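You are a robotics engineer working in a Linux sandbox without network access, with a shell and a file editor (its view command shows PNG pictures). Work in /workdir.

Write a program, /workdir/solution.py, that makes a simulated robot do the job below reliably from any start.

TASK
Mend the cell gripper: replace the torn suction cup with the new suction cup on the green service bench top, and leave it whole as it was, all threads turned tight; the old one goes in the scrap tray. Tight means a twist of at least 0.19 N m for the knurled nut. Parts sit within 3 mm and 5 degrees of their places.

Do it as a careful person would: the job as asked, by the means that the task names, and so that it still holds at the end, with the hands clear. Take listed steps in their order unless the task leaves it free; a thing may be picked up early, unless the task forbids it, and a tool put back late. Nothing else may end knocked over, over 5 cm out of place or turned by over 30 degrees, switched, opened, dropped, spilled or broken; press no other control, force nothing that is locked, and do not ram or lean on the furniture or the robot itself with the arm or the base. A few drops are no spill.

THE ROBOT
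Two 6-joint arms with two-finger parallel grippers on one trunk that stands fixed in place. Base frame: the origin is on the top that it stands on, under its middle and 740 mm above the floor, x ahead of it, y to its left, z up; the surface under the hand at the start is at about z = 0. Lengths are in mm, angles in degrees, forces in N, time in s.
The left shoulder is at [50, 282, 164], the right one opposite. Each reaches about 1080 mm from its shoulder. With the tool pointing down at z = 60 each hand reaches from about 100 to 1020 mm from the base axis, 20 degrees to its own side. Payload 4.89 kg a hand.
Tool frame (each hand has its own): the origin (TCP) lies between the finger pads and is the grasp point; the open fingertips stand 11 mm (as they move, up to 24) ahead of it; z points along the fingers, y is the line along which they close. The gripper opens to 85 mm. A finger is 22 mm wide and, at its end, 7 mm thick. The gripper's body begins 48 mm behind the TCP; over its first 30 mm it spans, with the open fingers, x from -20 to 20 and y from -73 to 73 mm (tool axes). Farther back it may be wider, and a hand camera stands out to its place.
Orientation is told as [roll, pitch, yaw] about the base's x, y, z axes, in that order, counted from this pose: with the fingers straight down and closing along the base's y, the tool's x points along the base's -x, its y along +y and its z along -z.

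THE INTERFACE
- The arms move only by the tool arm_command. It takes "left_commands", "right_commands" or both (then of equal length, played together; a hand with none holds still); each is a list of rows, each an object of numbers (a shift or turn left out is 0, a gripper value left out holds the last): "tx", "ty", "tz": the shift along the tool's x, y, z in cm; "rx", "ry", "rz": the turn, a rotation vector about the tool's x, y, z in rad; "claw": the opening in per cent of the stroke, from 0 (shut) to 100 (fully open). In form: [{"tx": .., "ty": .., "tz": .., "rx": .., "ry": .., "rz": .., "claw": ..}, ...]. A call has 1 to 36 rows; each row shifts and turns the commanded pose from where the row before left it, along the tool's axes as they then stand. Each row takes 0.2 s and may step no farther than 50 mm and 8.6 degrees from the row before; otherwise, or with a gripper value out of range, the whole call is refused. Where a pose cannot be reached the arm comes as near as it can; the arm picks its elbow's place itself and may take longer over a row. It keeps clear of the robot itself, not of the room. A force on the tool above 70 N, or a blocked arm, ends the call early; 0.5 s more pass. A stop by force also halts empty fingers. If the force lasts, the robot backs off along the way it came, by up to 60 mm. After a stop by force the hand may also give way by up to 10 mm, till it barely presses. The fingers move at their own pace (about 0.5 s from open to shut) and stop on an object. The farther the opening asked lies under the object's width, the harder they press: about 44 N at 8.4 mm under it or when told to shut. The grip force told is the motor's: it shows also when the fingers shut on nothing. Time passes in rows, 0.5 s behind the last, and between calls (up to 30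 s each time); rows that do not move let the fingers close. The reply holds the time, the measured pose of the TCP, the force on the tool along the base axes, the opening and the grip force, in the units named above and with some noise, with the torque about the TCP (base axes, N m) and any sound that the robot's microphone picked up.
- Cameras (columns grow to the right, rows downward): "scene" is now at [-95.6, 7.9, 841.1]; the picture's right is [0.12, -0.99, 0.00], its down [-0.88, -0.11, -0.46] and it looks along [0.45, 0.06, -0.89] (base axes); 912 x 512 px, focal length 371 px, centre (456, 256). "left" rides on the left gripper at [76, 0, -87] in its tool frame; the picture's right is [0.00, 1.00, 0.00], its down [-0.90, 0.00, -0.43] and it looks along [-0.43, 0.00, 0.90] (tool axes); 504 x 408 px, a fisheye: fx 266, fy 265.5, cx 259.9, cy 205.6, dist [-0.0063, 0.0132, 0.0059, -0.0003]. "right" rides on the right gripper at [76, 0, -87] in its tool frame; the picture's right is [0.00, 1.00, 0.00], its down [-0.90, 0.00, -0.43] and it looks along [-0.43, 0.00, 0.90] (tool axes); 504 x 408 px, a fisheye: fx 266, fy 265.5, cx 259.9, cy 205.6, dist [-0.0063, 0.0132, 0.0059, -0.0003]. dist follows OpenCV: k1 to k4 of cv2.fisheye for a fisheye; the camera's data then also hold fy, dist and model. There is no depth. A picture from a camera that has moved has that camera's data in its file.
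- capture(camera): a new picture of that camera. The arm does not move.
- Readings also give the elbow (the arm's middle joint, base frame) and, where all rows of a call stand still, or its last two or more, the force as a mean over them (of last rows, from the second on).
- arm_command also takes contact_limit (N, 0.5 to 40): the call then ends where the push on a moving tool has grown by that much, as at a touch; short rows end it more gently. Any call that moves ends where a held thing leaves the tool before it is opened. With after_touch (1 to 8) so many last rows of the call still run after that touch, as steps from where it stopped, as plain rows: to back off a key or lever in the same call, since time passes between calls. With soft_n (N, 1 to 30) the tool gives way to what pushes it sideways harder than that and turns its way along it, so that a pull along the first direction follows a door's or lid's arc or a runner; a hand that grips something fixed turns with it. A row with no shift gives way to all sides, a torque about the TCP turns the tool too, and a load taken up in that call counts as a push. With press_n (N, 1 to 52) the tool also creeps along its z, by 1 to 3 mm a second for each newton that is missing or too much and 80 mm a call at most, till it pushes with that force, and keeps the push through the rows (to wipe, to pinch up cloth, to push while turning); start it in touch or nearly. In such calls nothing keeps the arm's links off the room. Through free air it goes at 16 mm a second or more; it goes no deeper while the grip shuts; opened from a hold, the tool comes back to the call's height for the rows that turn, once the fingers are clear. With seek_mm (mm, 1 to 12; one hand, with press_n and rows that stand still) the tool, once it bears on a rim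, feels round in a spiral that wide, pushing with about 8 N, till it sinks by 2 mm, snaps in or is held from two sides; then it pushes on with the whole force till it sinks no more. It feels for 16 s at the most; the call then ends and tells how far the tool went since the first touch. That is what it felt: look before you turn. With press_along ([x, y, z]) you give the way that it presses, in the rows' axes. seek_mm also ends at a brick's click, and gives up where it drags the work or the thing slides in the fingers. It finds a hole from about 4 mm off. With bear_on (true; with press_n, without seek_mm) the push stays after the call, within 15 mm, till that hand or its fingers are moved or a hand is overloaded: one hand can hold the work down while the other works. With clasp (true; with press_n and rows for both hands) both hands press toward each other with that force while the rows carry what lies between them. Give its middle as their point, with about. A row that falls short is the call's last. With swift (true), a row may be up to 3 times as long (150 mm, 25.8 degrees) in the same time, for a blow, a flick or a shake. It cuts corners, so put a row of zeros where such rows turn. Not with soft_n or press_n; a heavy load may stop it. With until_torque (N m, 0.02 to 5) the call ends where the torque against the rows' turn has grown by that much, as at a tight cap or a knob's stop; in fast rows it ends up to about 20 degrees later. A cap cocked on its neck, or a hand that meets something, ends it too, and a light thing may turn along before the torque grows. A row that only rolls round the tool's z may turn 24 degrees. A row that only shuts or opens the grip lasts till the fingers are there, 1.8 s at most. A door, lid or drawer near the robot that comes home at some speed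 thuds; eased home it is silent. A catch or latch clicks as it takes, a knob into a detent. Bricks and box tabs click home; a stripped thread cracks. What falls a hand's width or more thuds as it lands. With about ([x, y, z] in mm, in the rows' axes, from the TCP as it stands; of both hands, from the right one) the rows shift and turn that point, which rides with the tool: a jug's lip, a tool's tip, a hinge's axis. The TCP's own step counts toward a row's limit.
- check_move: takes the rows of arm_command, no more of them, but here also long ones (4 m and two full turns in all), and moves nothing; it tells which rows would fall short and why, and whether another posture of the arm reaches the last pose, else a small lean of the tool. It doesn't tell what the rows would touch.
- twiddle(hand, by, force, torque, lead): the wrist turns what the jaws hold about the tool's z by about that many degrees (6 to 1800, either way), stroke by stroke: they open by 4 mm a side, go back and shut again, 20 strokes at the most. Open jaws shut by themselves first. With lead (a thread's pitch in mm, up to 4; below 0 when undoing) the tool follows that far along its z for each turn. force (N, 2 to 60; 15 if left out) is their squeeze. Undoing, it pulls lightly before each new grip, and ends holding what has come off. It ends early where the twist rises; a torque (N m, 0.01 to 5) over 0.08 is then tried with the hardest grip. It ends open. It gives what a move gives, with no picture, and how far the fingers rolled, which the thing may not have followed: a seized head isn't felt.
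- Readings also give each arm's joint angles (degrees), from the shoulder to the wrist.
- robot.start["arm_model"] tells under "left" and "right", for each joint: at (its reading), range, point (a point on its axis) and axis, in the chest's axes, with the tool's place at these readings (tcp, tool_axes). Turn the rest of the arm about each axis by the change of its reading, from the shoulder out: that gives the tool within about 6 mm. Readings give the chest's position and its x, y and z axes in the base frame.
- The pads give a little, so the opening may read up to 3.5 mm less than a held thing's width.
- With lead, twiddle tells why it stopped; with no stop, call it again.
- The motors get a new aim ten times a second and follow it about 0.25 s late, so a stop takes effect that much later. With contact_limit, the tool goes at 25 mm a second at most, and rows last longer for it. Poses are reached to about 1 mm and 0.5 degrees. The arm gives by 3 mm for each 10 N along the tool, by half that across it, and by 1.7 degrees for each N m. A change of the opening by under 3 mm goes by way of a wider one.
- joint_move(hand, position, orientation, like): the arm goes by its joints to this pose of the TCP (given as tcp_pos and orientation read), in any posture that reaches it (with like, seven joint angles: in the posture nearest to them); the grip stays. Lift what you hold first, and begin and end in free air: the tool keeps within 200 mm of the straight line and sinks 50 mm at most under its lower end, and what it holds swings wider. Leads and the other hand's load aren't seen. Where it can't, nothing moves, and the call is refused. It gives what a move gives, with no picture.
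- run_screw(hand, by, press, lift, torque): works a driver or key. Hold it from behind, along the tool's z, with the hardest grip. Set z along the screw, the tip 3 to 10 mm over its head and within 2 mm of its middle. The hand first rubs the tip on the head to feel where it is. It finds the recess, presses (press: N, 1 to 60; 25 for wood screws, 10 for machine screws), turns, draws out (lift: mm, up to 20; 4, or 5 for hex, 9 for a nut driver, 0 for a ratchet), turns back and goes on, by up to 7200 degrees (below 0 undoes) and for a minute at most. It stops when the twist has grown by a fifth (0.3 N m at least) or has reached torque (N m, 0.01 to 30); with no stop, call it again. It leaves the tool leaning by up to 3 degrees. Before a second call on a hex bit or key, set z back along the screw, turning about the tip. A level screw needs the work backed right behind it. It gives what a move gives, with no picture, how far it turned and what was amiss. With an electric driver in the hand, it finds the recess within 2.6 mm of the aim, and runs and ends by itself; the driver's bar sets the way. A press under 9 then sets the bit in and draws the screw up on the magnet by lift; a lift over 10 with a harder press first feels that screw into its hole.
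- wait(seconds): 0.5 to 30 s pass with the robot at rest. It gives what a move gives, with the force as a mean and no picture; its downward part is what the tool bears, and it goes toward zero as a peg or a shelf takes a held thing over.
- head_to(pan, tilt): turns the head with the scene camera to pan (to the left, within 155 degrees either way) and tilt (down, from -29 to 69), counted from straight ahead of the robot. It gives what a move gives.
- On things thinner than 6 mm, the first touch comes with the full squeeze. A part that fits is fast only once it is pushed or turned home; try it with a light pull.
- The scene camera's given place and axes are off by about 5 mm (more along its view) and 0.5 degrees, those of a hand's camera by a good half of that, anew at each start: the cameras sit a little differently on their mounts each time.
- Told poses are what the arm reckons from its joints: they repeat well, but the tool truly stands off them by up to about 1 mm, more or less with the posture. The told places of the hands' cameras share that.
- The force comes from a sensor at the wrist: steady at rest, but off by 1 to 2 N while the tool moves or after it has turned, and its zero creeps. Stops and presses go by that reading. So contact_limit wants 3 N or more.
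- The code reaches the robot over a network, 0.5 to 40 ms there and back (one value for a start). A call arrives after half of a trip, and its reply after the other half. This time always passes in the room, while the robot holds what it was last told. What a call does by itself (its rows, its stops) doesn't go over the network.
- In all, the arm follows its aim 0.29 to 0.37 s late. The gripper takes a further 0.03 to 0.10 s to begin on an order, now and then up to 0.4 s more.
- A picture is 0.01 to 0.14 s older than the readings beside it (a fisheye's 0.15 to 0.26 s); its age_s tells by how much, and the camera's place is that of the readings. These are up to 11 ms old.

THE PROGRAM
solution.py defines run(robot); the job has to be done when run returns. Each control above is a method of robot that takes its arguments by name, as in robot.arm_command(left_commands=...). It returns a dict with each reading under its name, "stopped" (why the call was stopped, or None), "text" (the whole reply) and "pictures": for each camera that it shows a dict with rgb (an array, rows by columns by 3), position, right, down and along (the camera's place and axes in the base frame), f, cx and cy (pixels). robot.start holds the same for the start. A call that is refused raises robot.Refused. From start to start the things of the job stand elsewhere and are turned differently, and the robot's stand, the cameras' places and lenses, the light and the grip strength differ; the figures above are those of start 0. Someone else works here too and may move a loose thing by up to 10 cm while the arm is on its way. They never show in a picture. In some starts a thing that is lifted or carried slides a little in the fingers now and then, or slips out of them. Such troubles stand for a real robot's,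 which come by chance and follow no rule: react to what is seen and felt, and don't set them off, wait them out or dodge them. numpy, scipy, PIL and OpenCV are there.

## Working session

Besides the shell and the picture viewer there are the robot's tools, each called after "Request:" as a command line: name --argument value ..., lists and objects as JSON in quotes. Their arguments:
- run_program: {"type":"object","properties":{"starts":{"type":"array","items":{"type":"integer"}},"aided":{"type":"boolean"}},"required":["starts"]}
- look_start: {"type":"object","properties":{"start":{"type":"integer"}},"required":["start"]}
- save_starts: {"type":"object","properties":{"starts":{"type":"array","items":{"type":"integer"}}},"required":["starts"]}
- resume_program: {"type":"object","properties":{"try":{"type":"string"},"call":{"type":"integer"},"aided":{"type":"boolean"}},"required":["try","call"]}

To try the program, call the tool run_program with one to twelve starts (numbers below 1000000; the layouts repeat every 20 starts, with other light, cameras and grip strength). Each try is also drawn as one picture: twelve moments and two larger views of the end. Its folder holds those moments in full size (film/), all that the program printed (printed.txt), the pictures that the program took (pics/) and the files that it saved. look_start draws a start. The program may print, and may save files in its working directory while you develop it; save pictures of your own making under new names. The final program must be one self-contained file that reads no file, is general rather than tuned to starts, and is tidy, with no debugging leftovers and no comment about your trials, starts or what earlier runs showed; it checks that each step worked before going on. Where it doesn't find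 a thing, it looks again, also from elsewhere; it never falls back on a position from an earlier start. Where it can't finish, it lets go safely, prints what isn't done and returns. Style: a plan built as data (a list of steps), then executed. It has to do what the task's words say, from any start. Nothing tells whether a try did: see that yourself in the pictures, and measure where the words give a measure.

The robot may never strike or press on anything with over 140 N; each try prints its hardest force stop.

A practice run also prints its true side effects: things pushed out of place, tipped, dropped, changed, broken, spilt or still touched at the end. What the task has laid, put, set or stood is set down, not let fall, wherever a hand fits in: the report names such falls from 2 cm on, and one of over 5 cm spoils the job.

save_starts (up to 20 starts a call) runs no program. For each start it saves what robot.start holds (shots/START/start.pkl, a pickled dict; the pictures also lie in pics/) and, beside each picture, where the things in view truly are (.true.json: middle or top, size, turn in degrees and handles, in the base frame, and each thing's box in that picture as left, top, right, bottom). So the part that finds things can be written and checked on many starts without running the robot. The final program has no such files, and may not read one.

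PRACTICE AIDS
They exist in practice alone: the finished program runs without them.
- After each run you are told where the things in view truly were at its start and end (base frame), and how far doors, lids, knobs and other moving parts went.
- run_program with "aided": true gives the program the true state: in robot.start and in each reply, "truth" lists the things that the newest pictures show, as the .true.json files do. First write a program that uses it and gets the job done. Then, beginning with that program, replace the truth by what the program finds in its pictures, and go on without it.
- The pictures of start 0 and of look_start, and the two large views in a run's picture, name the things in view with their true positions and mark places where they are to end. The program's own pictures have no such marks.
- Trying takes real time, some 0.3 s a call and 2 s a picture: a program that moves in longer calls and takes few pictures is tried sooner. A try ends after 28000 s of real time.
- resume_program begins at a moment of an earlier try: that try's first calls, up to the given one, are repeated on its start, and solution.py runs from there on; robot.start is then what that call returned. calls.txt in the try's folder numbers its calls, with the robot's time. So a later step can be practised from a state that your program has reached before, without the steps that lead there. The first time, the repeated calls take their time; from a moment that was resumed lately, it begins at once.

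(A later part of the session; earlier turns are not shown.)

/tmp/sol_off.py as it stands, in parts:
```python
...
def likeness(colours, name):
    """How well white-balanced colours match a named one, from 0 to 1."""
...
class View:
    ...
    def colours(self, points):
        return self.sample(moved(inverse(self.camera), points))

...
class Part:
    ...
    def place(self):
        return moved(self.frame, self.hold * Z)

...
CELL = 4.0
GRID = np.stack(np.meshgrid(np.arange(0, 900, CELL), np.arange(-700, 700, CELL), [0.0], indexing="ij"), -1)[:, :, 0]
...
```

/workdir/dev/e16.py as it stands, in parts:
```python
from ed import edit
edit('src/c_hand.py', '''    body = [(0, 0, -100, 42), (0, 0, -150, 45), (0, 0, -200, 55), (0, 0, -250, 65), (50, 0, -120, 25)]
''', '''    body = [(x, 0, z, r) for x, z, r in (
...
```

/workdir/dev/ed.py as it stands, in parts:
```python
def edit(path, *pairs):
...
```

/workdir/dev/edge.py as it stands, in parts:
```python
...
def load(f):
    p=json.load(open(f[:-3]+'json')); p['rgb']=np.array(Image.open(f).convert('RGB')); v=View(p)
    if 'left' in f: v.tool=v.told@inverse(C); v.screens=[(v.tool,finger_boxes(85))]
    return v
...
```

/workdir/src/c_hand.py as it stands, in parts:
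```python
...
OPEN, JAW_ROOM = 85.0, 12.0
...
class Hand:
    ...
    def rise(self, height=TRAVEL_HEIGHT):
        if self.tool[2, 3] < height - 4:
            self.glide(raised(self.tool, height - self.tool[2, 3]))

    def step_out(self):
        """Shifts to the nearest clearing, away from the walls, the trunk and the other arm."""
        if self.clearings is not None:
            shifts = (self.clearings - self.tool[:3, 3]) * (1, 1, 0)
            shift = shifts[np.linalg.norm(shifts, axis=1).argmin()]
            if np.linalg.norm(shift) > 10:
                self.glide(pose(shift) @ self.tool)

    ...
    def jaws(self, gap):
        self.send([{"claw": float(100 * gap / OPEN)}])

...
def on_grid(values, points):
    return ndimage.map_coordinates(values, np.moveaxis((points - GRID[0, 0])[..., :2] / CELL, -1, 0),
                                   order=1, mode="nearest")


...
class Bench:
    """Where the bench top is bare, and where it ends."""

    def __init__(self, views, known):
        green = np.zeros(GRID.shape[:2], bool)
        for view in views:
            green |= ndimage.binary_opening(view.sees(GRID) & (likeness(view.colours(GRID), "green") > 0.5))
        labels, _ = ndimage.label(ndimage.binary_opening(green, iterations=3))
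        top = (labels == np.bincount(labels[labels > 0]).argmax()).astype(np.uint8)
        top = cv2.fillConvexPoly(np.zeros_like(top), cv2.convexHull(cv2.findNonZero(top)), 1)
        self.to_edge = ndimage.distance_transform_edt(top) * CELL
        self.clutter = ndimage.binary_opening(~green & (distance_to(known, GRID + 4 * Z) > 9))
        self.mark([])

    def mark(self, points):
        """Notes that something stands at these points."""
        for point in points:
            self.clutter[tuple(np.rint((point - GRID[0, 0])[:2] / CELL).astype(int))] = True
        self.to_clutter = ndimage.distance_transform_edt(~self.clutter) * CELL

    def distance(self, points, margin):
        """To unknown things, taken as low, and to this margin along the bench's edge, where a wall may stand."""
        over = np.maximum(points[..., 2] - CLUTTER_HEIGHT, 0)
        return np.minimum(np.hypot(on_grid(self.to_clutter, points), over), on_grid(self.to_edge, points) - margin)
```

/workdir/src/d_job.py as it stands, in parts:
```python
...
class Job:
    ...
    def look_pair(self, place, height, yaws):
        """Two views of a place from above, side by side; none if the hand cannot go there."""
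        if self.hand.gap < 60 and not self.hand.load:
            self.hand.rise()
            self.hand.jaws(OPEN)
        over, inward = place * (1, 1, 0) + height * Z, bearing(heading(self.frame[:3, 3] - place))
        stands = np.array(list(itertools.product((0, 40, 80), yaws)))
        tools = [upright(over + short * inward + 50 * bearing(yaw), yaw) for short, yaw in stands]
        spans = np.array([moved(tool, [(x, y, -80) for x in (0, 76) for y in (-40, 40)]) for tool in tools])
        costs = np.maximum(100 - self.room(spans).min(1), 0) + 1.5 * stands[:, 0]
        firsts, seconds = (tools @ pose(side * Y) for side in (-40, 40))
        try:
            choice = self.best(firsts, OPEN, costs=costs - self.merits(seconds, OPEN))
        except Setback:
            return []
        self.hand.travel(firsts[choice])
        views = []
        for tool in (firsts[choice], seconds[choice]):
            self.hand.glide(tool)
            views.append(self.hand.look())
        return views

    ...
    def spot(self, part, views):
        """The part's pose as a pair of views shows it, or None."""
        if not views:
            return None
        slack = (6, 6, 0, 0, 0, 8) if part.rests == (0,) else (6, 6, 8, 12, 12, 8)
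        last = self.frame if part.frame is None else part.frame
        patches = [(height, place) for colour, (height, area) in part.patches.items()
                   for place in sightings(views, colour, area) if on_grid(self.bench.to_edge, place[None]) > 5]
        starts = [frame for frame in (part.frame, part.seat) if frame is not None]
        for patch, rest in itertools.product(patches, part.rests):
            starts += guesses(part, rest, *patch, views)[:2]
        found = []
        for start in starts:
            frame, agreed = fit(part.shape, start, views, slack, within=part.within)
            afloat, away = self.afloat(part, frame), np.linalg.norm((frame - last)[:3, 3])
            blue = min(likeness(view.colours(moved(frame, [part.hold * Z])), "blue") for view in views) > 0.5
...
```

```bash
cd /workdir; sed -n 420,800p src/d_job.py
```

```text
            return
        attitude = pose()
        if not self.standable:
            on_its_side = leaning(max(90 - angle(self.grip[:3, 2], -Z), -STEEPEST)) @ self.grip
            attitude = part.grounded(on_its_side if is_upside_down(part) else part.frame)
            tool, width, _ = min(grasps(replace(part, frame=attitude), True), key=lambda option: option[2])
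            costs = costs - np.maximum(self.merits(frames @ tool, width + JAW_ROOM, part), -20)
        if not self.square:
            as_it_hangs = part.grounded(leaning(0) @ self.grip)
            frames, costs = np.vstack([frames @ attitude, frames @ as_it_hangs]), np.append(costs, costs + 40)
        frame = self.carry(part, frames, costs)
        self.hand.sink(raised(frame @ inverse(self.grip), 25))
        self.check_grip(part)
        self.lower(frame)
        if self.height_over(frame) > 12:
            self.bench.mark(part.points(frame))
            raise Setback(f"something is in the way of the {part.name}")
        self.release(part, frame)

    def swing_down(self, plate, frames, costs):
        """Turns the held plate face up: sets it on its far end, then lets it pivot in the fingers as they come down."""
        hand, hold = self.hand, inverse(self.grip)
        pivot = moved(hold, plate.pad_depth * Z)
        side = -np.sign(pivot[0])
        hinge = pose(side * PLATE_END * X)
        slopes = np.arange(angle(self.grip[:3, 2], -Z) - STEEPEST, 8.5, -1)
        swings = [hinge @ pose(turn=side * slope * Y) @ inverse(hinge) for slope in slopes]
        tools = [pose(moved(swing, pivot) - moved(swings[0], pivot)) @ swings[0] @ hold for swing in swings]
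        tools = [tool for tool in tools if lowest_point(tool, plate.width) > 2]
        frame = frames[self.best(frames @ tools[-1], plate.width + JAW_ROOM, plate, costs)]
        hand.travel(frame @ tools[0], FAR)
        hand.come_down(raised(frame @ tools[0], 12))
        hand.feel(raised(frame @ tools[0], -3))
        for tool in reversed(tools[:0:-11]):
            hand.feel(raised(frame @ tool, -2), 4, limit=25)
        self.release(plate, frame)

    def point_at(self, part, place, way, lean=0):
        """Brings the shut fingertips down to the place, with the hand leaning so far this way."""
        tools = [pose(place, lean * unit(np.cross(Z, way))) @ upright(fingertip(0) * Z, heading(way) + turn)
                 for turn in range(0, 360, 90)]
        tool = tools[self.best(tools, 0, part)]
        self.hand.jaws(0)
        self.hand.travel(tool)
        self.hand.come_down(tool)

    def nudge(self, part, place, shift):
        """Pushes the part with the fingertips, from this place on."""
        hand = self.hand
        self.point_at(part, place, shift)
        hand.feel(pose(shift) @ hand.tool, 2)
        hand.feel(pose(-5 * unit(shift)) @ hand.tool)
        self.locate(part)

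    def drag_clear(self, part):
        """Sets the fingertips lightly on the part's top and draws it the way where there is most room."""
        hand, points = self.hand, part.points(part.frame)
        top = np.append(points[:, :2].mean(0), points[:, 2].max())
        way = max(map(bearing, range(0, 360, 15)),
                  key=lambda way: sum(self.room(points + far * way, part).min() for far in (15, 40, DRAG)))
        self.point_at(part, top + 20 * way + 12 * Z, way, 25)
        hand.feel(pose(-30 * way) @ hand.tool)
        hand.feel(raised(hand.tool, -top[2] - 4), 2)
        hand.send(hand.rows(pose(DRAG * way) @ hand.tool, 5), press_n=4, press_along=(-hand.tool[2, :3]).tolist())
        hand.feel(raised(hand.tool, 15), limit=15)
        self.locate(part)

    def lay_open(self, part):
        """Drags a part clear after two failed grips, or slides the tray off it; tips the plate off its edge."""
        tray, points = self.parts["tray"], part.points(part.frame)
        to_tray = distance_to([(tray.frame, tray.shape)], points).min()
        part.tries += 1
        if part.tries % 3 == 0 and to_tray > -3 and points[:, 2].min() < 3:
            self.drag_clear(part)
        elif tilt(part.frame) > 25 and -3 < to_tray < 12 and not is_on_edge(part):
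            side = moved(inverse(tray.frame), part.place)[:2] / TRAY_HALF
            axis = np.abs(side).argmax()
            way = -np.sign(side[axis]) * tray.frame[:3, axis]
            self.nudge(tray, tray.place + (TRAY_HALF[axis] - 22) * way + 15 * Z, 32 * way)
            self.locate(part)
        if is_on_edge(part):
            way = unit(part.frame[:3, 2] * (1, 1, 0))
            self.nudge(part, moved(part.frame, part.height * Z) + 19 * way, 21 * Z - 33 * way)

    # ------------------------------------------------------------ the nut

    def straddle_nut(self, wrist):
        """Brings the open fingers round the nut on its stud, with the wrist at this angle."""
        hand, nut = self.hand, self.parts["nut"]
        risen = THREAD_PITCH * np.clip(self.undone / 360, 0, THREAD_TURNS)
        height = NUT_SEAT + risen + nut.hold + nut.pad_depth
        tool = hand.upright(moved(self.frame, height * Z), wrist)
        if abs(hand.gap - nut.width - JAW_ROOM) > 3:
            hand.jaws(nut.width + JAW_ROOM)
        if np.linalg.norm((hand.tool - tool)[:2, 3]) > 5:
            hand.travel(tool)
        hand.spin(wrist - hand.wrist(hand.tool))
        if hand.tool[2, 3] > height + 5:
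            hand.come_down(raised(tool, 3))
        hand.glide(tool)

    def turn_nut(self, degrees, step):
        before = self.hand.wrist(self.hand.tool)
        self.hand.spin(degrees, THREAD_PITCH * degrees / 360, step)
        self.undone += self.hand.wrist(self.hand.tool) - before

    def twist_gauge(self):
        """A function that gives the twist on the tool less the sensor's zero, which changes as the wrist turns."""
        hand, wrists, zeros = self.hand, np.linspace(-STROKE / 2, STROKE / 2, 8), []
        for wrist in wrists:
            self.straddle_nut(wrist)
            zeros.append(hand.twist)
        return lambda: hand.twist - np.interp(hand.wrist(hand.tool), wrists, zeros)

    def tightening_stroke(self, gauge):
        """Turns the nut on, slowly once it is snug, and gives the greatest twist that it took."""
        nut = self.parts["nut"]
        self.straddle_nut(STROKE / 2)
        zero, greatest, left = gauge(), 0.0, STROKE
        self.hand.close_on(nut, nut.width)
        while left > 0 and greatest < TIGHT_AIM:
            turn = min(left, 35 if greatest < 0.09 else 4)
            self.turn_nut(-turn, 18)
            greatest = max(greatest, gauge() - zero)
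            left = min(left, 60 if greatest > TIGHT else STROKE) - turn
        self.hand.let_go()
        return greatest - max(gauge() - zero, 0)

    # ------------------------------------------------------------ the steps of the plan

    def clear_idle_hand(self):
        hand = self.idle_hand
        hand.glide(upright(hand.base * (1, 1, 0) + (300, 140, 680), 0))

    def overviews(self):
        """Views of the whole bench, from one place after another."""
        yield View(self.robot.start["pictures"]["scene"])
        for pan in (0, 30, -30):
            self.robot.head_to(pan=pan, tilt=60)
            yield View(self.robot.capture(camera="scene")["pictures"]["scene"])
        for y in (200, 0, -150):
            self.hand.travel(upright((420, y, FAR), 0))
            yield self.hand.look()

    def find_cell_gripper(self):
        """Finds the red plate from afar, then fits the whole cell gripper from above."""
        shape = cell_gripper_shape()
        for overview in self.overviews():
            for ray, size in sorted(overview.blobs("red"), key=lambda blob: -blob[1]):
                far = (PLATE_SEAT + 8 - overview.camera[2, 3]) / ray[2]
                place = (overview.camera[:3, 3] + far * ray) * (1, 1, 0)
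                if not (1200 < size * far ** 2 < 8000 and 280 < np.linalg.norm((place - self.hand.base)[:2]) < 900):
                    continue
                self.hand.travel(upright(place + 50 * X + FAR * Z, 0))
                view = self.hand.look()
                fits = [fit(shape, pose(place, yaw * Z), [view], (15, 15, 0, 0, 0, 15), reaches=(14, 8, 4, 2))
                        for yaw in range(0, 180, 15)]
                frame, agreed = max(fits, key=lambda entry: entry[1])
                if agreed > 0.35:
                    self.frame, self.survey = frame, [overview, view]
                    return
        raise Setback("the cell gripper is nowhere to be seen")

    def measure_cell_gripper(self):
        """Fits the cell gripper's pose and the camera's seat on the hand to views from four sides."""
        hand, views = self.hand, [self.survey[1]]
        hand.jaws(OPEN)
        for wrist in (135, 45, -45, -135):
            tool = hand.upright(moved(self.frame, NEAR * Z), wrist) @ pose(-30 * X)
            hand.travel(tool)
            hand.glide(tool)
            views.append(hand.look())
        frame, agreed = fit(cell_gripper_shape(), self.frame, views, (10, 10, 0, 0, 0, 5),
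                            reaches=(16, 12, 8, 4, 2), mount_slack=(3, 3, 3, 0.5, 0.5, 0.5))

        def share(colour, points):
            return np.mean([likeness(view.colours(moved(frame, points)), colour) for view in views])

        tubes = np.array([(x, -y, 57) for x in SOCKETS for y in (40, 44, 48)])
        if share("brass", tubes) < share("brass", tubes * (1, -1, 1)):
            frame = frame @ pose(turn=180 * Z)
        lips = {x: [(x, 0, CUP_SEAT + 51) + 3 * bearing(way) for way in range(0, 360, 45)] for x in SOCKETS}
        torn = min(SOCKETS, key=lambda x: share("blue", lips[x]))
        frame, agreed = fit(cell_gripper_shape(torn), frame, views, (3, 3, 0, 0, 0, 2),
                            reaches=(3, 2, 2), mount_slack=(2, 2, 2, 0.4, 0.4, 0.4))
        if agreed < AGREED or share("blue", lips[torn]) > 0.4:
            raise Setback("the views do not show a cell gripper with a torn cup")
        hand.mount = inverse(views[0].told) @ views[0].camera
        self.frame, self.sound_cups = frame, [x for x in SOCKETS if x != torn]
        self.survey += views[1:]
        hand.screens = [(frame, [BLOCK])]
        seats = {"nut": (0, 0, NUT_SEAT), "plate": (0, 0, PLATE_SEAT),
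                 "torn cup": (torn, 0, CUP_SEAT), "new cup": (torn, 0, CUP_SEAT)}
        for name, seat in seats.items():
            part = self.parts[name]
            part.seat = frame @ pose(seat)
            if name != "new cup":
                part.frame, part.seated = part.seat, True

    def map_bench(self):
        """Finds the tray, the new cup and the bare parts of the bench."""
        known = [(self.frame, BODY + TUBES)]
        self.chart(self.survey, known)
        views = self.look_pair(self.frame[:3, 3], FAR, (-15, 0, 15))
        for part in (self.parts["tray"], self.parts["new cup"]):
            part.frame = self.spot(part, views)
            if part.frame is None:
                self.locate(part)
            known.append((part.frame, part.shape))
        self.chart(self.survey + views, known)

    def unscrew(self, name):
        """Turns the nut back till a light pull lifts it off the stud."""
        hand, nut = self.hand, self.parts[name]
        free_at = 360 * THREAD_TURNS + 45
        while nut.seated:
            if self.undone > 2 * free_at:
                raise Setback("the nut does not come off")
            stroke = float(np.clip(free_at - self.undone, 60, STROKE))
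            self.straddle_nut(-stroke / 2)
            hand.close_on(nut, nut.width)
            self.turn_nut(stroke, 8 if self.undone < 100 else 23)
            if self.undone < free_at - 10:
                continue
            before = hand.tool
            if hand.feel(raised(before, 5), 1) and hand.feel(raised(before, nut.entry + 9), 2, limit=10):
                self.grip = inverse(before) @ raised(nut.seat, THREAD_PITCH * THREAD_TURNS)
                hand.load, nut.seated, self.square, self.standable = nut, False, True, True
            else:
                hand.glide(before, 2)

    def set_aside(self, name):
        """Takes a part off to the bench; one that has got there by slipping may stay where it is."""
        part = self.parts[name]
        if self.hand.load is not part:
            if not part.seated:
                self.locate(part)
                if part.points(part.frame)[:, 2].max() < TRAY_RIM:
                    return
            self.pick(part)
        if not self.standable:
            self.take(part)
        self.stand_aside(part)

    def tray_holds_cup(self):
        """Whether a cup's brass shows inside the tray."""
        tray = self.parts["tray"]
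        views = self.locate(tray)
        floor = np.stack(np.meshgrid(*(np.arange(-half, half) for half in TRAY_HALF - 5), [18.0]), -1).reshape(-1, 3)
        floor = moved(tray.frame, floor)
        for view in views:
            view.screens.append((self.frame, TUBES))
        return max((view.sees(floor) & (likeness(view.colours(floor), "brass") > 0.5)).sum() for view in views) > 15

    def scrap(self, name):
        part, tray = self.parts[name], self.parts["tray"]
        if self.hand.load is part or part.seated:
            self.locate(tray)
        elif self.tray_holds_cup():
            part.frame = None
            return
        if self.hand.load is not part:
            self.pick(part, to_stand=False)
        as_it_lay = part.grounded(part.frame)
        frames, costs = zip(*[(tray.frame @ pose((x, y, TRAY_FLOOR), spin * Z) @ as_it_lay, np.hypot(x, y) / 20)
                              for x in (-24, 0, 24) for y in (-12, 0, 12) for spin in range(0, 360, 20)])
        frame = self.carry(part, frames, np.array(costs))
        self.hand.come_down(raised(frame @ inverse(self.grip), TRAY_RIM + 25))
        if fit(tray.shape, tray.frame, [self.hand.look()], (3, 3, 0, 0, 0, 3), within=tray.within)[1] < 0.45:
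            raise Setback("the tray is no longer where it was seen")
        self.lower(frame)
        if self.height_over(frame) > 12:
            raise Setback("the torn cup did not reach the tray's floor")
        self.release(part, frame)
        if not self.tray_holds_cup():
            raise Setback("the torn cup is not to be seen in the tray")

    def seat(self, name, over=0.0):
        """Puts a part back in its place, or so far over it as it can sink by itself."""
        hand, part = self.hand, self.parts[name]
        self.take(part)
        spins = np.arange(0, 360, 10) - heading(inverse(self.grip)[:3, 0]) if part.round else (0, 180)
        frames = [raised(part.seat, over) @ pose(turn=spin * Z) for spin in spins]
        frame = self.carry(part, frames, 0.0 if part.round else (0, 20))
        hand.sink(raised(frame @ inverse(self.grip), part.entry + 22))
        self.check_grip(part)
        self.lower(frame, part.entry)
        sunk = min(0.4 * part.entry, 7)
        if self.height_over(frame) > sunk:
            hand.send([{"tz": 0.0}] * 3, press_n=8, seek_mm=3)
        if self.height_over(frame) > sunk:
            self.square = False
            raise Setback(f"the {name} does not sink into its place")
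        self.release(part, frame)
        self.confirm(part, frame, self.look_at_seats())

    def start_nut(self, name):
        self.seat(name, THREAD_PITCH * THREAD_TURNS)
        self.undone = 360 * THREAD_TURNS

    def tighten(self, name):
        """Runs the nut down and turns it tight; one that binds early or never is taken off for a fresh start."""
        nut = self.parts[name]
        if not nut.seated:
            self.start_nut(name)
        gauge, twist = self.twist_gauge(), 0.0
        while self.undone > -720 and twist < 1.25 * TIGHT:
            twist = self.tightening_stroke(gauge)
        if not -720 < self.undone < 540:
            self.undone = max(self.undone, 0)
            self.unscrew(name)
            self.square = False
            raise Setback("the nut does not run down its thread")
        nut.frame = nut.seat
        print(f"The nut is tight at {twist:.2f} N m.")

    def inspect(self, *names):
        """Checks the parts from the top down, as each hides some of the next."""
        views = self.look_at_seats()
        for part in map(self.parts.get, names):
            self.confirm(part, part.seat, views)
            for view in views:
                view.screens.append((part.seat, part.shape))

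    def withdraw(self):
        """Sets down or lets go what the hand may hold, and draws it clear."""
        hand = self.hand
        if hand.load:
            with contextlib.suppress(Setback):
                self.stand_aside(hand.load)
        if hand.load:
            hand.feel(raised(hand.tool, -hand.tool[2, 3]))
        hand.let_go()
        hand.rise()
        hand.step_out()
        hand.rise(FAR)


PLAN = [
    ("raise the idle hand out of the way", Job.clear_idle_hand),
    ("find the cell gripper", Job.find_cell_gripper),
    ("measure the cell gripper", Job.measure_cell_gripper),
    ("find the scrap tray and the new cup", Job.map_bench),
    ("undo the knurled nut", Job.unscrew, "nut"),
    ("set the nut aside", Job.set_aside, "nut"),
    ("set the retaining plate aside", Job.set_aside, "plate"),
    ("put the torn cup in the scrap tray", Job.scrap, "torn cup"),
    ("seat the new cup", Job.seat, "new cup"),
    ("put the retaining plate back", Job.seat, "plate"),
    ("set the nut on its stud", Job.start_nut, "nut"),
    ("turn the nut tight", Job.tighten, "nut"),
    ("check the finished work", Job.inspect, "nut", "plate", "new cup"),
    ("draw the hand clear", Job.withdraw),
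]
ATTEMPTS = 10


def attempt(job, title, action, *arguments):
    """Carries out one step of the plan, anew after each setback; tells whether it worked."""
    for _ in range(ATTEMPTS):
        try:
            action(job, *arguments)
            return True
        except (Setback, job.robot.Refused) as setback:
            print(f"{title}: {setback}")
    return False


def run(robot):
    job = Job(robot)
    for number, step in enumerate(PLAN):
        if not attempt(job, *step):
            attempt(job, *PLAN[-1])
            print("Not done:", "; ".join(title for title, *_ in PLAN[number:-1] or [step]))
            return
    print("The cell gripper is mended.")
```

```bash
cd /workdir; cat dev/edge2.py; cat dev/ed.py; ls dev
```

```text
import sys, pickle; sys.path.insert(0,'/tmp')
from sol_off import *
np.set_printoptions(suppress=True, precision=0, linewidth=200)
def hull(green):
    labels, _ = ndimage.label(ndimage.binary_opening(green, iterations=3))
    top = (labels == np.bincount(labels[labels > 0]).argmax()).astype(np.uint8)
    return cv2.fillConvexPoly(np.zeros_like(top), cv2.convexHull(cv2.findNonZero(top)), 1)
def err(top,w):
    return np.array([4*(np.flatnonzero(top[:,(y+700)//4]).max(initial=0)+1)-w for y in (-250,-100,50,200,350)]).astype(int)
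for k,(w,sees,col) in pickle.load(open('/tmp/edge.pkl','rb')).items():
    col=col.astype(np.float32); r=[]; base=None
    for least in (.13,.17,.19,.21):
        HUES['green']=(115,170,least)
        g=np.any([ndimage.binary_opening(x) for x in sees&(likeness(col,'green')>.5)],0); h=hull(g); e=err(h,w)
        if base is None: base=(h.sum(),g)
        zone=(GRID[...,0]>150)&(GRID[...,0]<w-30)&(abs(GRID[...,1])<300)
        r.append('%3d..%3d %.2f lost %4d |'%(e.min(),e.max(),h.sum()/base[0],(ndimage.binary_opening(~g)&base[1]&zone).sum()))
    print(k,w,*r)
def edit(path, *pairs):
    s = open('/workdir/' + path).read()
    for a, b in zip(pairs[::2], pairs[1::2]):
        if isinstance(a, tuple):
            i = s.index(a[0]); j = s.index(a[1], i) if a[1] else len(s); s = s[:i] + b + s[j:]
        else:
            assert s.count(a) == 1, (s.count(a), a)
            s = s.replace(a, b)
    open('/workdir/' + path, 'w').write(s)
base.py
crop.py
drops.py
e1.py
e10.py
e11.py
e12.py
e13.py
e14.py
e15.py
e16.py
e17.py
e2.py
e3.py
e4.py
e5.py
e6.py
e7.py
e8.py
e9.py
ed.py
edge.py
edge2.py
hook.py
inj.py
lg.sh
lib.py
mk.sh
models.py
off805.py
ov.py
rep.py
rs.sh
sheet.py
shove.py
t1.py
t2.py
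t_527.py
t_527b.py
t_dims.py
t_fix.py
t_grasp.py
t_hand.py
t_mc.py
t_reach.py
t_reg.py
t_room.py
t_side.py
t_spot.py
t_swing.py
t_tray.py
tw.py
```

```bash
cd /workdir; cat src/[a-d]_*.py > /tmp/sol_off.py; cat > dev/edge3.py <<'EOF'
import sys, pickle; sys.path.insert(0,'/tmp')
from sol_off import *
from PIL import Image
np.set_printoptions(suppress=True, precision=0, linewidth=200)
def hull(green):
    labels, _ = ndimage.label(ndimage.binary_opening(green, iterations=3))
    top = (labels == np.bincount(labels[labels > 0]).argmax()).astype(np.uint8)
    return cv2.fillConvexPoly(np.zeros_like(top), cv2.convexHull(cv2.findNonZero(top)), 1)
def err(top,w):
    return np.array([4*(np.flatnonzero(top[:,(y+700)//4]).max(initial=0)+1)-w for y in (-250,-100,50,200,350)]).astype(int)
D=pickle.load(open('/tmp/edge.pkl','rb'))
rows=[]
res=[]
for k,(w,sees,col) in D.items():
    col=col.astype(np.float32)
    gs=np.array([ndimage.binary_opening(x) for x in sees&(likeness(col,'green')>.5)])
    h=hull(gs.any(0)); e=err(h,w)
    g2=gs[1:].any(0)|(gs[0]&~sees[1:].any(0)); h2=hull(g2); e2=err(h2,w)
    print(k,w,e,e2,'%.2f'%(h2.sum()/h.sum()))
    res.append((e.max(),k))
for _,k in sorted(res)[::-1][:4]:
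    w,sees,col=D[k]
    ims=[]
    for i in (0,1,6,7):
        im=np.clip(col[i].astype(np.float32),0,255).astype(np.uint8)*sees[i][...,None]
        g=ndimage.binary_opening(sees[i]&(likeness(col[i].astype(np.float32),'green')>.5))
        im[g&~ndimage.binary_erosion(g)]=(0,255,0)
        im[int(w/4)]=(255,0,0)
        ims.append(im[::-1,::-1])
    rows.append(np.hstack(ims))
Image.fromarray(np.vstack(rows)).save('/tmp/edge3.png')
EOF
python3 dev/edge3.py
```

```text
041_start400 698.0 [2 6 6 6 6] [2 6 6 6 6] 1.00
041_start401 648.0 [8 8 8 8 8] [8 8 8 4 4] 1.00
041_start402 598.0 [10 10 10 10 10] [10 10 10  6  6] 0.99
041_start403 648.0 [ 8 12 12 12 12] [ 8  8  8 12 12] 1.00
041_start404 698.0 [18 18 14 14 10] [18 18 14 14 10] 1.00
041_start405 698.0 [14 14 14 14 14] [14 14 14 14 14] 1.00
041_start406 648.0 [8 8 8 8 8] [8 8 8 8 8] 1.00
041_start407 598.0 [2 6 6 6 6] [2 6 6 6 6] 0.99
041_start408 748.0 [4 4 4 4 4] [4 4 4 4 4] 0.99
041_start409 748.0 [ 8  8 12 12 12] [ 8  8  8 12 12] 1.00
041_start410 748.0 [8 8 8 8 8] [8 8 8 8 8] 1.00
041_start411 748.0 [4 8 8 8 8] [4 8 8 8 8] 1.00
042_start412 598.0 [10 10 10 10 10] [10 10 10 10 10] 0.99
042_start413 698.0 [-2  2  6  6  6] [-2  2  6  6  6] 1.00
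042_start414 648.0 [8 8 8 8 8] [8 8 8 8 8] 1.00
042_start415 598.0 [10 10  6  6  6] [10 10  6  6  2] 0.99
042_start416 748.0 [40 40 40 40 40] [36 36 40 40 40] 1.00
042_start417 648.0 [8 8 8 8 8] [8 8 8 8 8] 1.00
042_start418 698.0 [14 14 14 14 10] [14 14 14 14 10] 1.00
042_start419 648.0 [0 4 4 4 4] [0 0 4 4 4] 1.00
042_start520 698.0 [18 18 14 14 10] [18 18 14 14 10] 0.99
042_start521 648.0 [12 12 12 12  8] [12 12 12 12  8] 1.00
042_start522 598.0 [30 30 34 34 38] [30 30 30 34 34] 1.00
042_start527 598.0 [10 10 10 10 10] [10 10 10 10 10] 1.00
054_start800 698.0 [10 10 10  6  6] [10 10 10  6  6] 1.00
054_start801 648.0 [24 24 24 24 24] [24 24 24 20 20] 0.98
054_start802 598.0 [18 18 18 14 10] [18 18 18 14 10] 1.00
054_start803 648.0 [16 16 16 16 16] [16 16 12  8  4] 0.98
054_start804 698.0 [22 22 22 22 22] [22 22 22 22 18] 0.98
054_start805 698.0 [6 6 6 6 6] [6 6 6 6 6] 1.00
054_start806 648.0 [4 8 8 8 8] [4 8 8 8 8] 1.00
054_start807 598.0 [ 6  6 10 10 10] [ 6  6 10 10 10] 1.00
054_start808 748.0 [16 16 12 12 12] [16 16 12 12 12] 1.00
054_start809 748.0 [20 20 16 16 16] [20 20 16 16 16] 1.00
```

View /tmp/edge3.png

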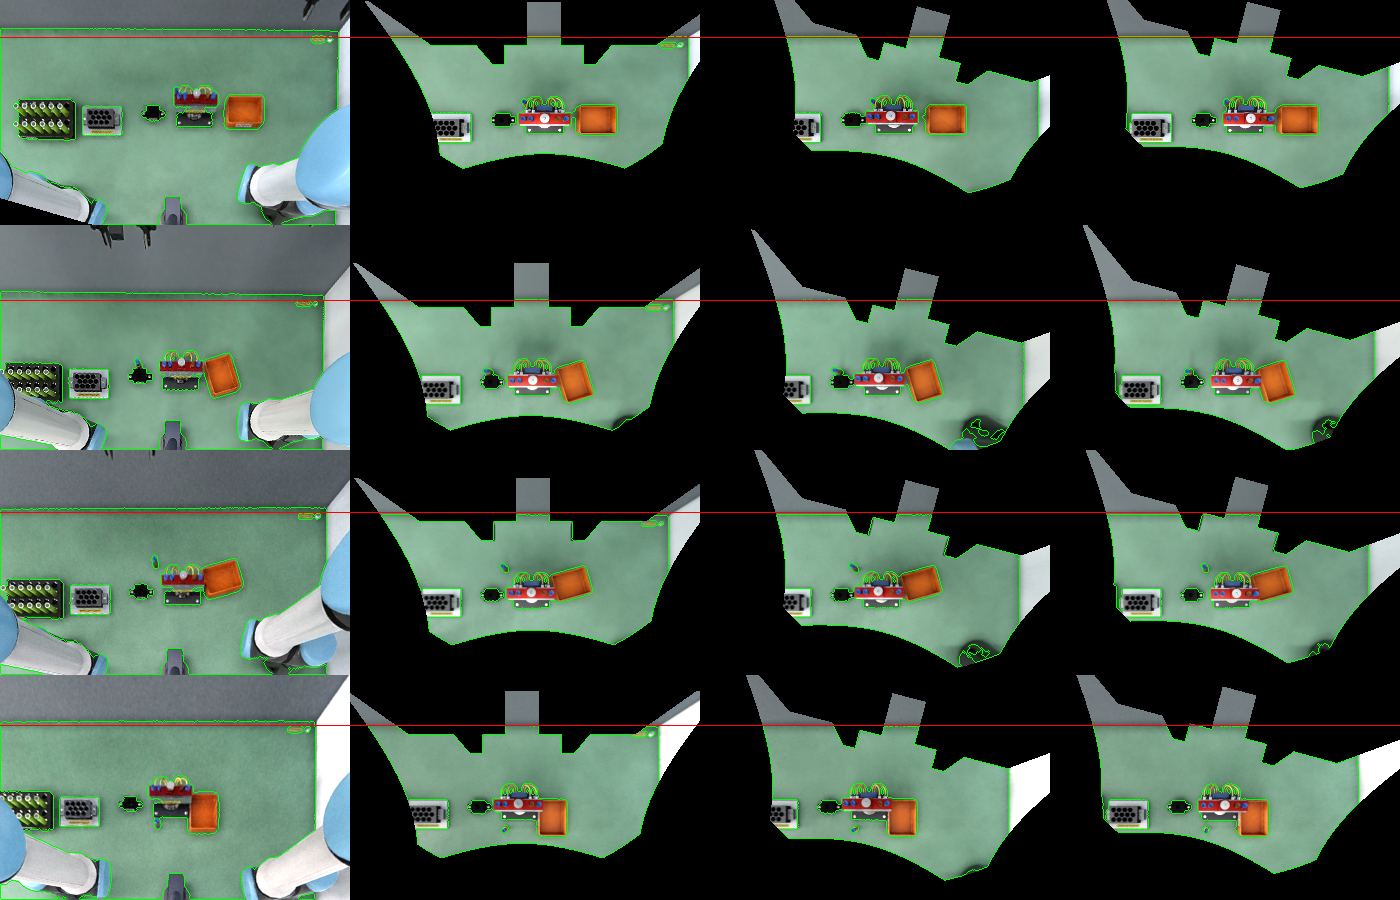

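```bash
cd /workdir; cat > dev/edge4.py <<'EOF'
import sys, pickle; sys.path.insert(0,'/tmp')
from sol_off import *
np.set_printoptions(suppress=True, precision=2, linewidth=200)
def hull(green):
    labels, _ = ndimage.label(ndimage.binary_opening(green, iterations=3))
    top = (labels == np.bincount(labels[labels > 0]).argmax()).astype(np.uint8)
    return cv2.fillConvexPoly(np.zeros_like(top), cv2.convexHull(cv2.findNonZero(top)), 1)
def err(top,w):
    return np.array([4*(np.flatnonzero(top[:,(y+700)//4]).max(initial=0)+1)-w for y in (-250,-100,50,200,350)]).astype(int)
D=pickle.load(open('/tmp/edge.pkl','rb'))
for k,(w,sees,col) in D.items():
    col=col.astype(np.float32)
    gs=np.array([ndimage.binary_opening(x) for x in sees&(likeness(col,'green')>.5)])
    out=[]
    for n in (6,8):
        h=hull(gs[:n].any(0)); te=ndimage.distance_transform_edt(h)*CELL
        seen,g=sees[1:n].any(0),gs[1:n].any(0)
        sh=np.array([g[seen&(te>d)&(te<=d+CELL)].mean() for d in np.arange(0,48,CELL)])
        d=CELL*np.argmax(sh>0.75)
        out+= [d, err(te>d,w)]
    print(k,*out,sh)
EOF
python3 dev/edge4.py
```

```text
041_start400 8.0 [-6 -2 -2 -2 -2] 8.0 [-6 -2 -2 -2 -2] [0.12 0.41 0.85 1.   1.   1.   1.   0.99 0.98 0.96 0.95 0.96]
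041_start401 4.0 [4 4 4 4 4] 8.0 [0 0 0 0 0] [0.35 0.65 0.93 0.95 0.96 0.95 0.94 0.93 0.9  0.91 0.91 0.92]
041_start402 8.0 [2 2 2 2 2] 8.0 [2 2 2 2 2] [0.12 0.42 0.92 0.95 0.94 0.97 0.97 0.95 0.9  0.91 0.91 0.91]
041_start403 8.0 [0 4 4 4 4] 8.0 [0 4 4 4 4] [0.22 0.43 0.9  0.93 0.94 0.96 0.95 0.93 0.93 0.94 0.95 0.96]
041_start404 16.0 [ 2  2 -2 -2 -6] 12.0 [ 6  6  2  2 -2] [0.1  0.39 0.47 0.75 0.88 0.98 0.98 0.99 0.99 0.99 0.99 0.96]
041_start405 8.0 [6 6 6 6 6] 8.0 [6 6 6 6 6] [0.39 0.62 0.91 0.98 0.98 1.   0.99 0.98 0.97 0.97 0.96 0.97]
041_start406 8.0 [0 0 0 0 0] 4.0 [4 4 4 4 4] [0.45 0.79 0.91 0.91 0.9  0.92 0.93 0.94 0.92 0.94 0.96 0.96]
041_start407 8.0 [-6 -2 -2 -2 -6] 12.0 [-10  -6  -6  -6  -6] [0.26 0.64 0.73 0.94 0.94 0.96 0.95 0.94 0.92 0.91 0.93 0.95]
041_start408 20.0 [-16 -16 -16 -16 -16] 20.0 [-16 -16 -16 -16 -16] [0.41 0.57 0.62 0.68 0.7  0.98 1.   0.99 0.97 0.96 0.96 0.96]
041_start409 8.0 [0 0 4 4 4] 8.0 [0 0 4 4 4] [0.23 0.55 0.99 1.   1.   0.99 0.98 0.98 0.96 0.96 0.96 0.97]
041_start410 8.0 [0 0 0 0 0] 8.0 [0 0 0 0 0] [0.19 0.49 0.93 1.   1.   1.   1.   0.99 0.99 0.96 0.96 0.96]
041_start411 8.0 [-4  0  0  0  0] 4.0 [0 4 4 4 4] [0.59 0.9  0.97 0.97 0.97 0.98 0.98 0.96 0.96 0.96 0.96 0.97]
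042_start412 16.0 [-6 -6 -6 -6 -6] 16.0 [-6 -6 -6 -6 -6] [0.54 0.62 0.67 0.71 0.84 0.95 0.96 0.96 0.96 0.94 0.94 0.94]
042_start413 4.0 [-6 -2  2  2  2] 8.0 [-10  -6  -2  -2  -2] [0.36 0.65 0.99 1.   1.   0.99 0.97 0.95 0.95 0.96 0.96 0.98]
042_start414 8.0 [0 0 0 0 0] 8.0 [0 0 0 0 0] [0.47 0.65 0.97 0.98 0.99 0.99 0.97 0.96 0.93 0.92 0.92 0.92]
042_start415 16.0 [ -6  -6 -10 -10 -10] 16.0 [ -6  -6 -10 -10 -10] [0.08 0.42 0.7  0.72 0.88 0.95 0.94 0.93 0.89 0.87 0.88 0.89]
042_start416 32.0 [8 8 8 8 8] 32.0 [8 8 8 8 8] [0.19 0.37 0.44 0.41 0.47 0.43 0.54 0.62 0.99 0.99 0.99 0.99]
042_start417 4.0 [4 4 4 4 4] 4.0 [4 4 4 4 4] [0.38 0.93 0.97 0.98 0.97 0.98 0.98 0.95 0.94 0.95 0.95 0.95]
042_start418 8.0 [6 6 6 6 2] 8.0 [6 6 6 6 2] [0.38 0.61 0.83 0.99 0.97 0.97 0.96 0.96 0.93 0.95 0.96 0.97]
042_start419 8.0 [-8 -4 -4 -4 -4] 4.0 [-4  0  0  0  0] [0.24 0.84 0.99 0.99 0.99 0.99 0.98 0.95 0.93 0.91 0.94 0.95]
042_start520 20.0 [ -2  -2  -6  -6 -10] 20.0 [ -2  -2  -6  -6 -10] [0.05 0.05 0.1  0.09 0.59 0.87 0.93 1.   1.   0.99 0.99 0.99]
042_start521 8.0 [4 4 4 4 0] 8.0 [4 4 4 4 0] [0.26 0.68 0.98 0.99 0.98 0.98 0.97 0.93 0.93 0.92 0.93 0.94]
042_start522 28.0 [ 2  2  6  6 10] 32.0 [-2 -2  2  2  6] [0.18 0.34 0.35 0.35 0.4  0.4  0.52 0.67 0.81 0.98 0.99 0.95]
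042_start527 8.0 [2 2 2 2 2] 8.0 [2 2 2 2 2] [0.17 0.41 0.92 0.95 0.94 0.96 0.96 0.97 0.94 0.95 0.94 0.94]
054_start800 12.0 [-2 -2 -2 -6 -6] 8.0 [ 2  2  2 -2 -2] [0.26 0.39 0.77 0.97 0.98 1.   0.99 0.98 0.97 0.96 0.95 0.96]
054_start801 32.0 [-8 -8 -8 -8 -8] 28.0 [-4 -4 -4 -4 -4] [0.05 0.14 0.2  0.21 0.32 0.28 0.39 0.79 0.95 0.96 0.97 0.97]
054_start802 8.0 [10 10 10  6  2] 8.0 [10 10 10  6  2] [0.17 0.49 0.81 0.98 1.   1.   0.99 0.97 0.95 0.94 0.95 0.96]
054_start803 20.0 [-4 -4 -4 -4 -4] 20.0 [-4 -4 -4 -4 -4] [0.09 0.16 0.2  0.23 0.61 0.9  0.94 0.95 0.95 0.95 0.94 0.94]
054_start804 28.0 [-6 -6 -6 -6 -6] 28.0 [-6 -6 -6 -6 -6] [0.04 0.06 0.15 0.15 0.32 0.6  0.73 1.   1.   1.   1.   0.98]
054_start805 4.0 [ 2  2  2 -2 -2] 4.0 [2 2 2 2 2] [0.26 0.9  0.96 0.97 0.98 1.   0.99 0.97 0.96 0.96 0.96 0.97]
054_start806 8.0 [-4  0  0  0  0] 8.0 [-4  0  0  0  0] [0.33 0.55 0.93 0.95 0.93 0.96 0.96 0.95 0.95 0.95 0.96 0.97]
054_start807 4.0 [2 2 2 2 6] 4.0 [2 2 6 6 6] [0.65 0.86 0.89 0.9  0.9  0.93 0.93 0.93 0.93 0.93 0.93 0.94]
054_start808 12.0 [4 4 0 0 0] 12.0 [4 4 0 0 0] [0.31 0.6  0.74 0.85 0.97 0.99 0.99 0.99 0.99 0.99 0.99 0.96]
054_start809 4.0 [16 16 12 12 12] 4.0 [16 16 12 12 12] [0.39 0.83 0.93 1.   1.   0.99 0.99 0.98 0.98 0.97 0.98 0.98]
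```

```bash
cd /workdir; cat > dev/edge5.py <<'EOF'
import sys, pickle; sys.path.insert(0,'/tmp')
from sol_off import *
from PIL import Image
D=pickle.load(open('/tmp/edge.pkl','rb'))
ims=[]
for k,(w,sees,col) in D.items():
    col=col.astype(np.float32)
    gs=np.array([ndimage.binary_opening(x) for x in sees&(likeness(col,'green')>.5)])
    a=ndimage.binary_opening(~gs.any(0))
    b=ndimage.binary_opening(~np.where(sees[1:].any(0),gs[1:].any(0),gs[0]))
    zone=(GRID[...,0]>100)&(GRID[...,0]<w-30)&(abs(GRID[...,1])<350)
    n=(b&~a&zone).sum()
    im=np.clip(col[0],0,255).astype(np.uint8)
    im[a]=im[a]//3; im[b&~a]=(255,0,0)
    ims.append((n,k,im[::-1,::-1]))
ims.sort(key=lambda e:-e[0])
print([(n,k) for n,k,_ in ims])
sel=[e[2] for e in ims[:8]]+[e[2] for e in ims[14:18]]
Image.fromarray(np.vstack([np.hstack(sel[i:i+4]) for i in (0,4,8)])).save('/tmp/edge5.png')
EOF
python3 dev/edge5.py
```

```text
[(np.int64(968), '042_start416'), (np.int64(727), '042_start522'), (np.int64(610), '054_start802'), (np.int64(513), '042_start418'), (np.int64(508), '054_start801'), (np.int64(499), '054_start808'), (np.int64(442), '041_start402'), (np.int64(421), '041_start405'), (np.int64(409), '054_start803'), (np.int64(400), '054_start806'), (np.int64(395), '041_start400'), (np.int64(383), '041_start401'), (np.int64(371), '041_start404'), (np.int64(366), '042_start413'), (np.int64(362), '041_start408'), (np.int64(360), '042_start520'), (np.int64(353), '054_start804'), (np.int64(348), '041_start406'), (np.int64(344), '041_start411'), (np.int64(330), '054_start809'), (np.int64(310), '054_start805'), (np.int64(296), '041_start410'), (np.int64(291), '042_start527'), (np.int64(287), '054_start800'), (np.int64(270), '042_start415'), (np.int64(269), '042_start414'), (np.int64(227), '042_start417'),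 (np.int64(225), '041_start403'), (np.int64(220), '041_start407'), (np.int64(218), '042_start521'), (np.int64(208), '041_start409'), (np.int64(179), '054_start807'), (np.int64(160), '042_start419'), (np.int64(99), '042_start412')]
```

View /tmp/edge5.png

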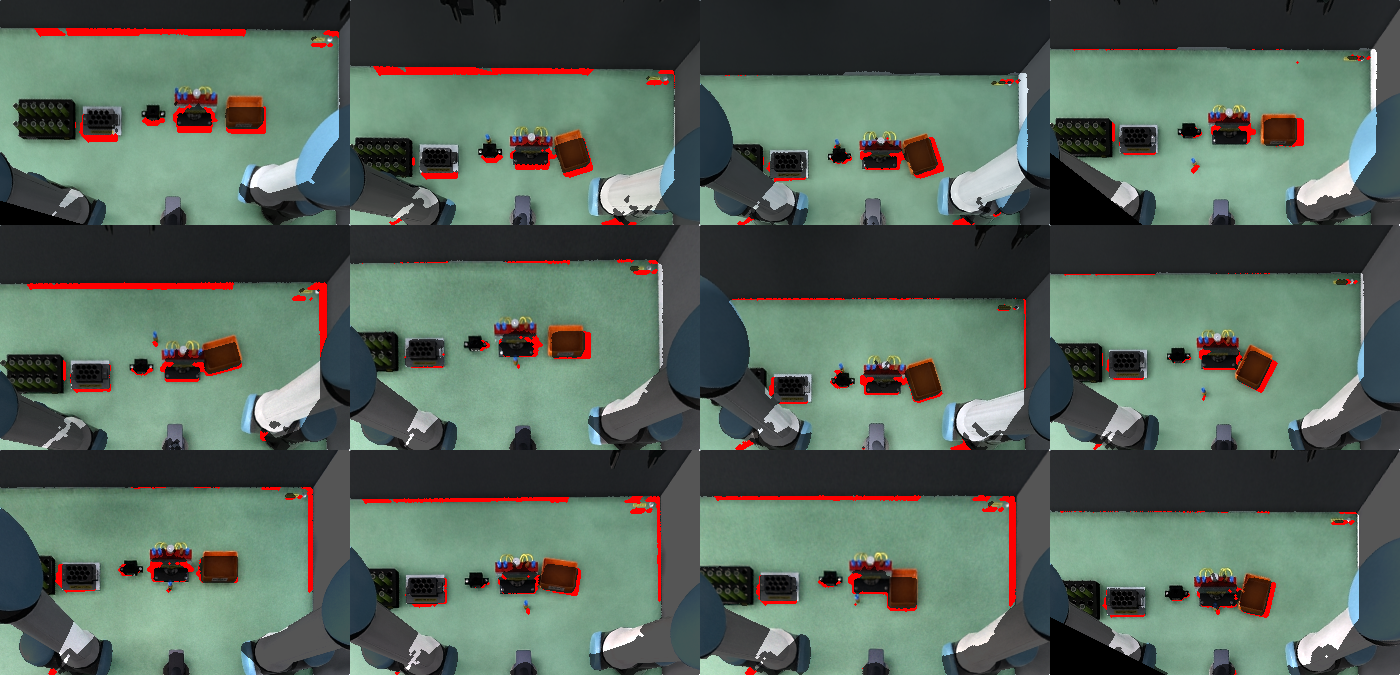

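```bash
cd /workdir; python3 - <<'EOF'
import sys; sys.path.insert(0,'dev')
from ed import edit
edit('src/c_hand.py',
('''    """Where the bench top is bare, and where it ends."""''','''        labels, _ = ndimage.label('''),
'''    """Where the bench top is bare, and where it ends: by a first view from afar, put right by closer ones."""

    def __init__(self, views, known):
        seen = np.array([view.sees(GRID) for view in views])
        greens = np.array([ndimage.binary_opening(shown & (likeness(view.colours(GRID), "green") > 0.5))
                           for shown, view in zip(seen, views)])
        green = greens.any(0)
''',
'''        self.to_edge = ndimage.distance_transform_edt(top) * CELL
''',
'''        depth = ndimage.distance_transform_edt(top) - ndimage.distance_transform_edt(1 - top)
        rims = [seen[1:].any(0) & (np.ceil(depth) == cells) for cells in range(1, 14)]
        overshoot = np.argmax([(rim & greens[1:].any(0)).sum() > 0.85 * rim.sum() for rim in rims])
        self.to_edge = (depth - overshoot) * CELL
''')
edit('src/d_job.py',
'on_grid(self.bench.to_edge, place[None]) > 5]','on_grid(self.bench.to_edge, place[None]) > -10]',
'''            self.hand.rise()
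            self.hand.jaws(OPEN)
''','''            self.hand.rise()
            self.hand.step_out()
            self.hand.jaws(OPEN)
''',
'itertools.product((0, 40, 80), yaws)','itertools.product((0, 40, 80, 120), yaws)')
EOF
awk 'length>120' src/*.py; dev/rs.sh 049_start716:535 058_start907:303 058_start909:233; cat dev/hook.py; cat /tmp/p805.py
```

```text
1596 solution.py


# ======================= DEV HOOK (not part of the final program)
import pickle, functools, traceback, time as _time
np.set_printoptions(suppress=True, precision=1, linewidth=250)
_L = open('log.txt', 'w'); _S = dict(n=0, job=None, depth=0, t=0, truth=None)
def log(*a): print('%6.1f' % _S['t'], ' ' * _S['depth'], *a, file=_L, flush=True)
def _fmt(x):
    if isinstance(x, Part): return x.name
    if isinstance(x, np.ndarray) and x.shape == (4, 4): return '<%s tilt %.1f yaw %.1f>' % (x[:3, 3], tilt(x), heading(x[:3, 0]))
    if isinstance(x, (tuple, list)): return '(' + ','.join(map(_fmt, x)) + ')' if len(x) < 7 and not any(isinstance(y, (Box, Rod, View, dict)) for y in x) else '[%d]' % len(x)
    if isinstance(x, (float, np.floating)): return '%.3g' % x
    return str(x)[:30] if not isinstance(x, (Job, View)) and np.size(x) < 4 else '.'
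def _wrap(f):
    @functools.wraps(f)
    def g(*a, **k):
        log('>', f.__name__, *map(_fmt, a)); _S['depth'] += 1
        try: r = f(*a, **k)
        except Exception as e: log('!!', f.__name__, repr(e)); raise
        finally: _S['depth'] -= 1
        if r is not None: log('<', f.__name__, _fmt(r))
        if f.__name__ in ('pick', 'check_grip'): log('  GRIP', _fmt(_S['job'].grip))
        return r
    return g
for _n in 'look_pair spot locate pick check_grip carry lower height_over release stand_aside swing_down nudge drag_clear point_at draw_out tightening_stroke'.split():
    if hasattr(Job, _n): setattr(Job, _n, _wrap(getattr(Job, _n)))
def _saving(f, n):
    @functools.wraps(f)
    def g(j, *a):
        rs = j.robot; j.robot = j.hand.robot = j.idle_hand.robot = None
        import copy, io
        class P(pickle.Pickler):
            def reducer_override(s, o):
                return (eval, ('__import__("builtins")._G[%r]' % o.__name__,)) if isinstance(o, type) and o in (Job, Hand, Part, Box, Rod, View, Bench) else NotImplemented
        if n > 3: j.survey = []
        if n > 3: P(open('job%d.pkl' % _S['calls'], 'wb')).dump((n, j))
        j.robot = j.hand.robot = j.idle_hand.robot = rs; log('SAVED', _S['calls'], f.__name__, *a)
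        return f(j, *a)
    return g
import builtins; builtins._G = globals(); _S['calls'] = 0
PLAN = [(t, _saving(_wrap(f), n), *a) for n, (t, f, *a) in enumerate(PLAN)]
_fit = fit
def fit(shape, guess, views, slack, *a, **k):
    r = _fit(shape, guess, views, slack, *a, **k); log('fit', len(views), _fmt(slack), _fmt(r)); return r
OLD_EDGE = 25
_init = Job.__init__
def _i(s, r):
    _S['job'] = s
    if 'RESUMES' not in globals(): return _init(s, r)
    RESUME = RESUMES[min(RESUMES, key=lambda t: abs(t - r.start['time']))]
    import base64, zlib
    n, j = pickle.loads(zlib.decompress(base64.b64decode(RESUME[1]))); s.__dict__ = j.__dict__; _S['calls'] = RESUME[0]; del PLAN[:n]
    s.robot = s.hand.robot = s.idle_hand.robot = r
    s.hand.reply = s.idle_hand.reply = r.wait(seconds=0.5)
    if 'patch' in globals(): patch(s)
    s.hand.blocked = []; s.idle_hand.blocked = []; s.hand.link_length = 100.
    s.hand.clearings = np.vstack([GRID[s.room(GRID + FAR * Z) > TURNING_ROOM], s.frame[:3, 3]])
    s.bench.to_edge = s.bench.to_edge - s.bench.to_edge.min(); s.hand.clearings = np.vstack([GRID[s.room(GRID + FAR * Z) > TURNING_ROOM], s.frame[:3, 3]])
    for name, new in make_parts().items():
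        for k, v in new.__dict__.items():
            if k not in ('seat', 'frame', 'seated'): setattr(s.parts[name], k, v)
Job.__init__ = _i
class _Count:
    def __init__(s, r): s.r = r; s.start = r.start
    def __getattr__(s, name): _S['calls'] += 1; return getattr(s.r, name)
class _Robot:
    def __init__(s, r): s.r = r; s.start = r.start; s.Refused = r.Refused
    def __getattr__(s, name):
        def call(**k):
            if 'inject' in globals(): inject(_Count(s.r), name, k)
            _S['calls'] += 1
            l = getattr(s.r, name)(**k); _S['t'] = l.get('time', _S['t']); j = _S['job']
            if name == 'capture':
                h = j.hand if k['camera'] != 'right' else j.idle_hand; p = dict(l['pictures'][k['camera']]); _S['n'] += 1; _S['truth'] = l.get('truth')
                p.update(tcp=h.tool[:3, 3], rpy=h.reading('orientation'), gap=h.gap, truth=l.get('truth'), mount=h.mount, frame=j.frame, grip=j.grip)
                pickle.dump(p, open('v%03d.pkl' % _S['n'], 'wb'))
                T = [o for o in l.get('truth') or [] if 'centre' in o and o['name'][:4] in ('suct','torn','reta','knur','scra') and not (o['name'] == 'suction cup' and j.frame is not None and any(np.linalg.norm(moved(j.frame, (x, 0, 90)) - o['centre']) < 4 for x in j.sound_cups))]
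                log('PIC v%03d' % _S['n'], '; '.join('%s %s t%s y%s' % (o['name'][:4], [int(c) for c in o['centre']], o['tilt'], o['yaw']) for o in T))
            else:
                sd = 'right' if 'right_commands' in k or k.get('hand') == 'right' else 'left'
                extra = [x for x in l['text'].split('\n') if not x.startswith(('time', 'left_', 'right_', 'chest', 'head', 'right joints', 'left joints', 'stops so'))]
                log(' ', name[:4], sd[0], len(k.get(sd + '_commands', [])), {a: b for a, b in k.items() if 'comm' not in a} or '', *[l.get(sd + '_' + q) for q in ('tcp_pos', 'orientation', 'force', 'ft_torque', 'finger_gap', 'gripper_force')], extra or '')
            return l
        return call
_run = run
def run(robot):
    t = _time.process_time()
    try: _run(_Robot(robot))
    except Exception: log(traceback.format_exc()); print(traceback.format_exc()[-600:])
    log('END cpu', _time.process_time() - t)
def patch(j):
    p = j.parts['plate']; p.seated = False; p.frame = pose((528, 19, 0), 90 * Z); j.parts['nut'].frame = pose((217, -3, 0))
    j.clear_idle_hand(); j.hand.reply = j.idle_hand.reply
```

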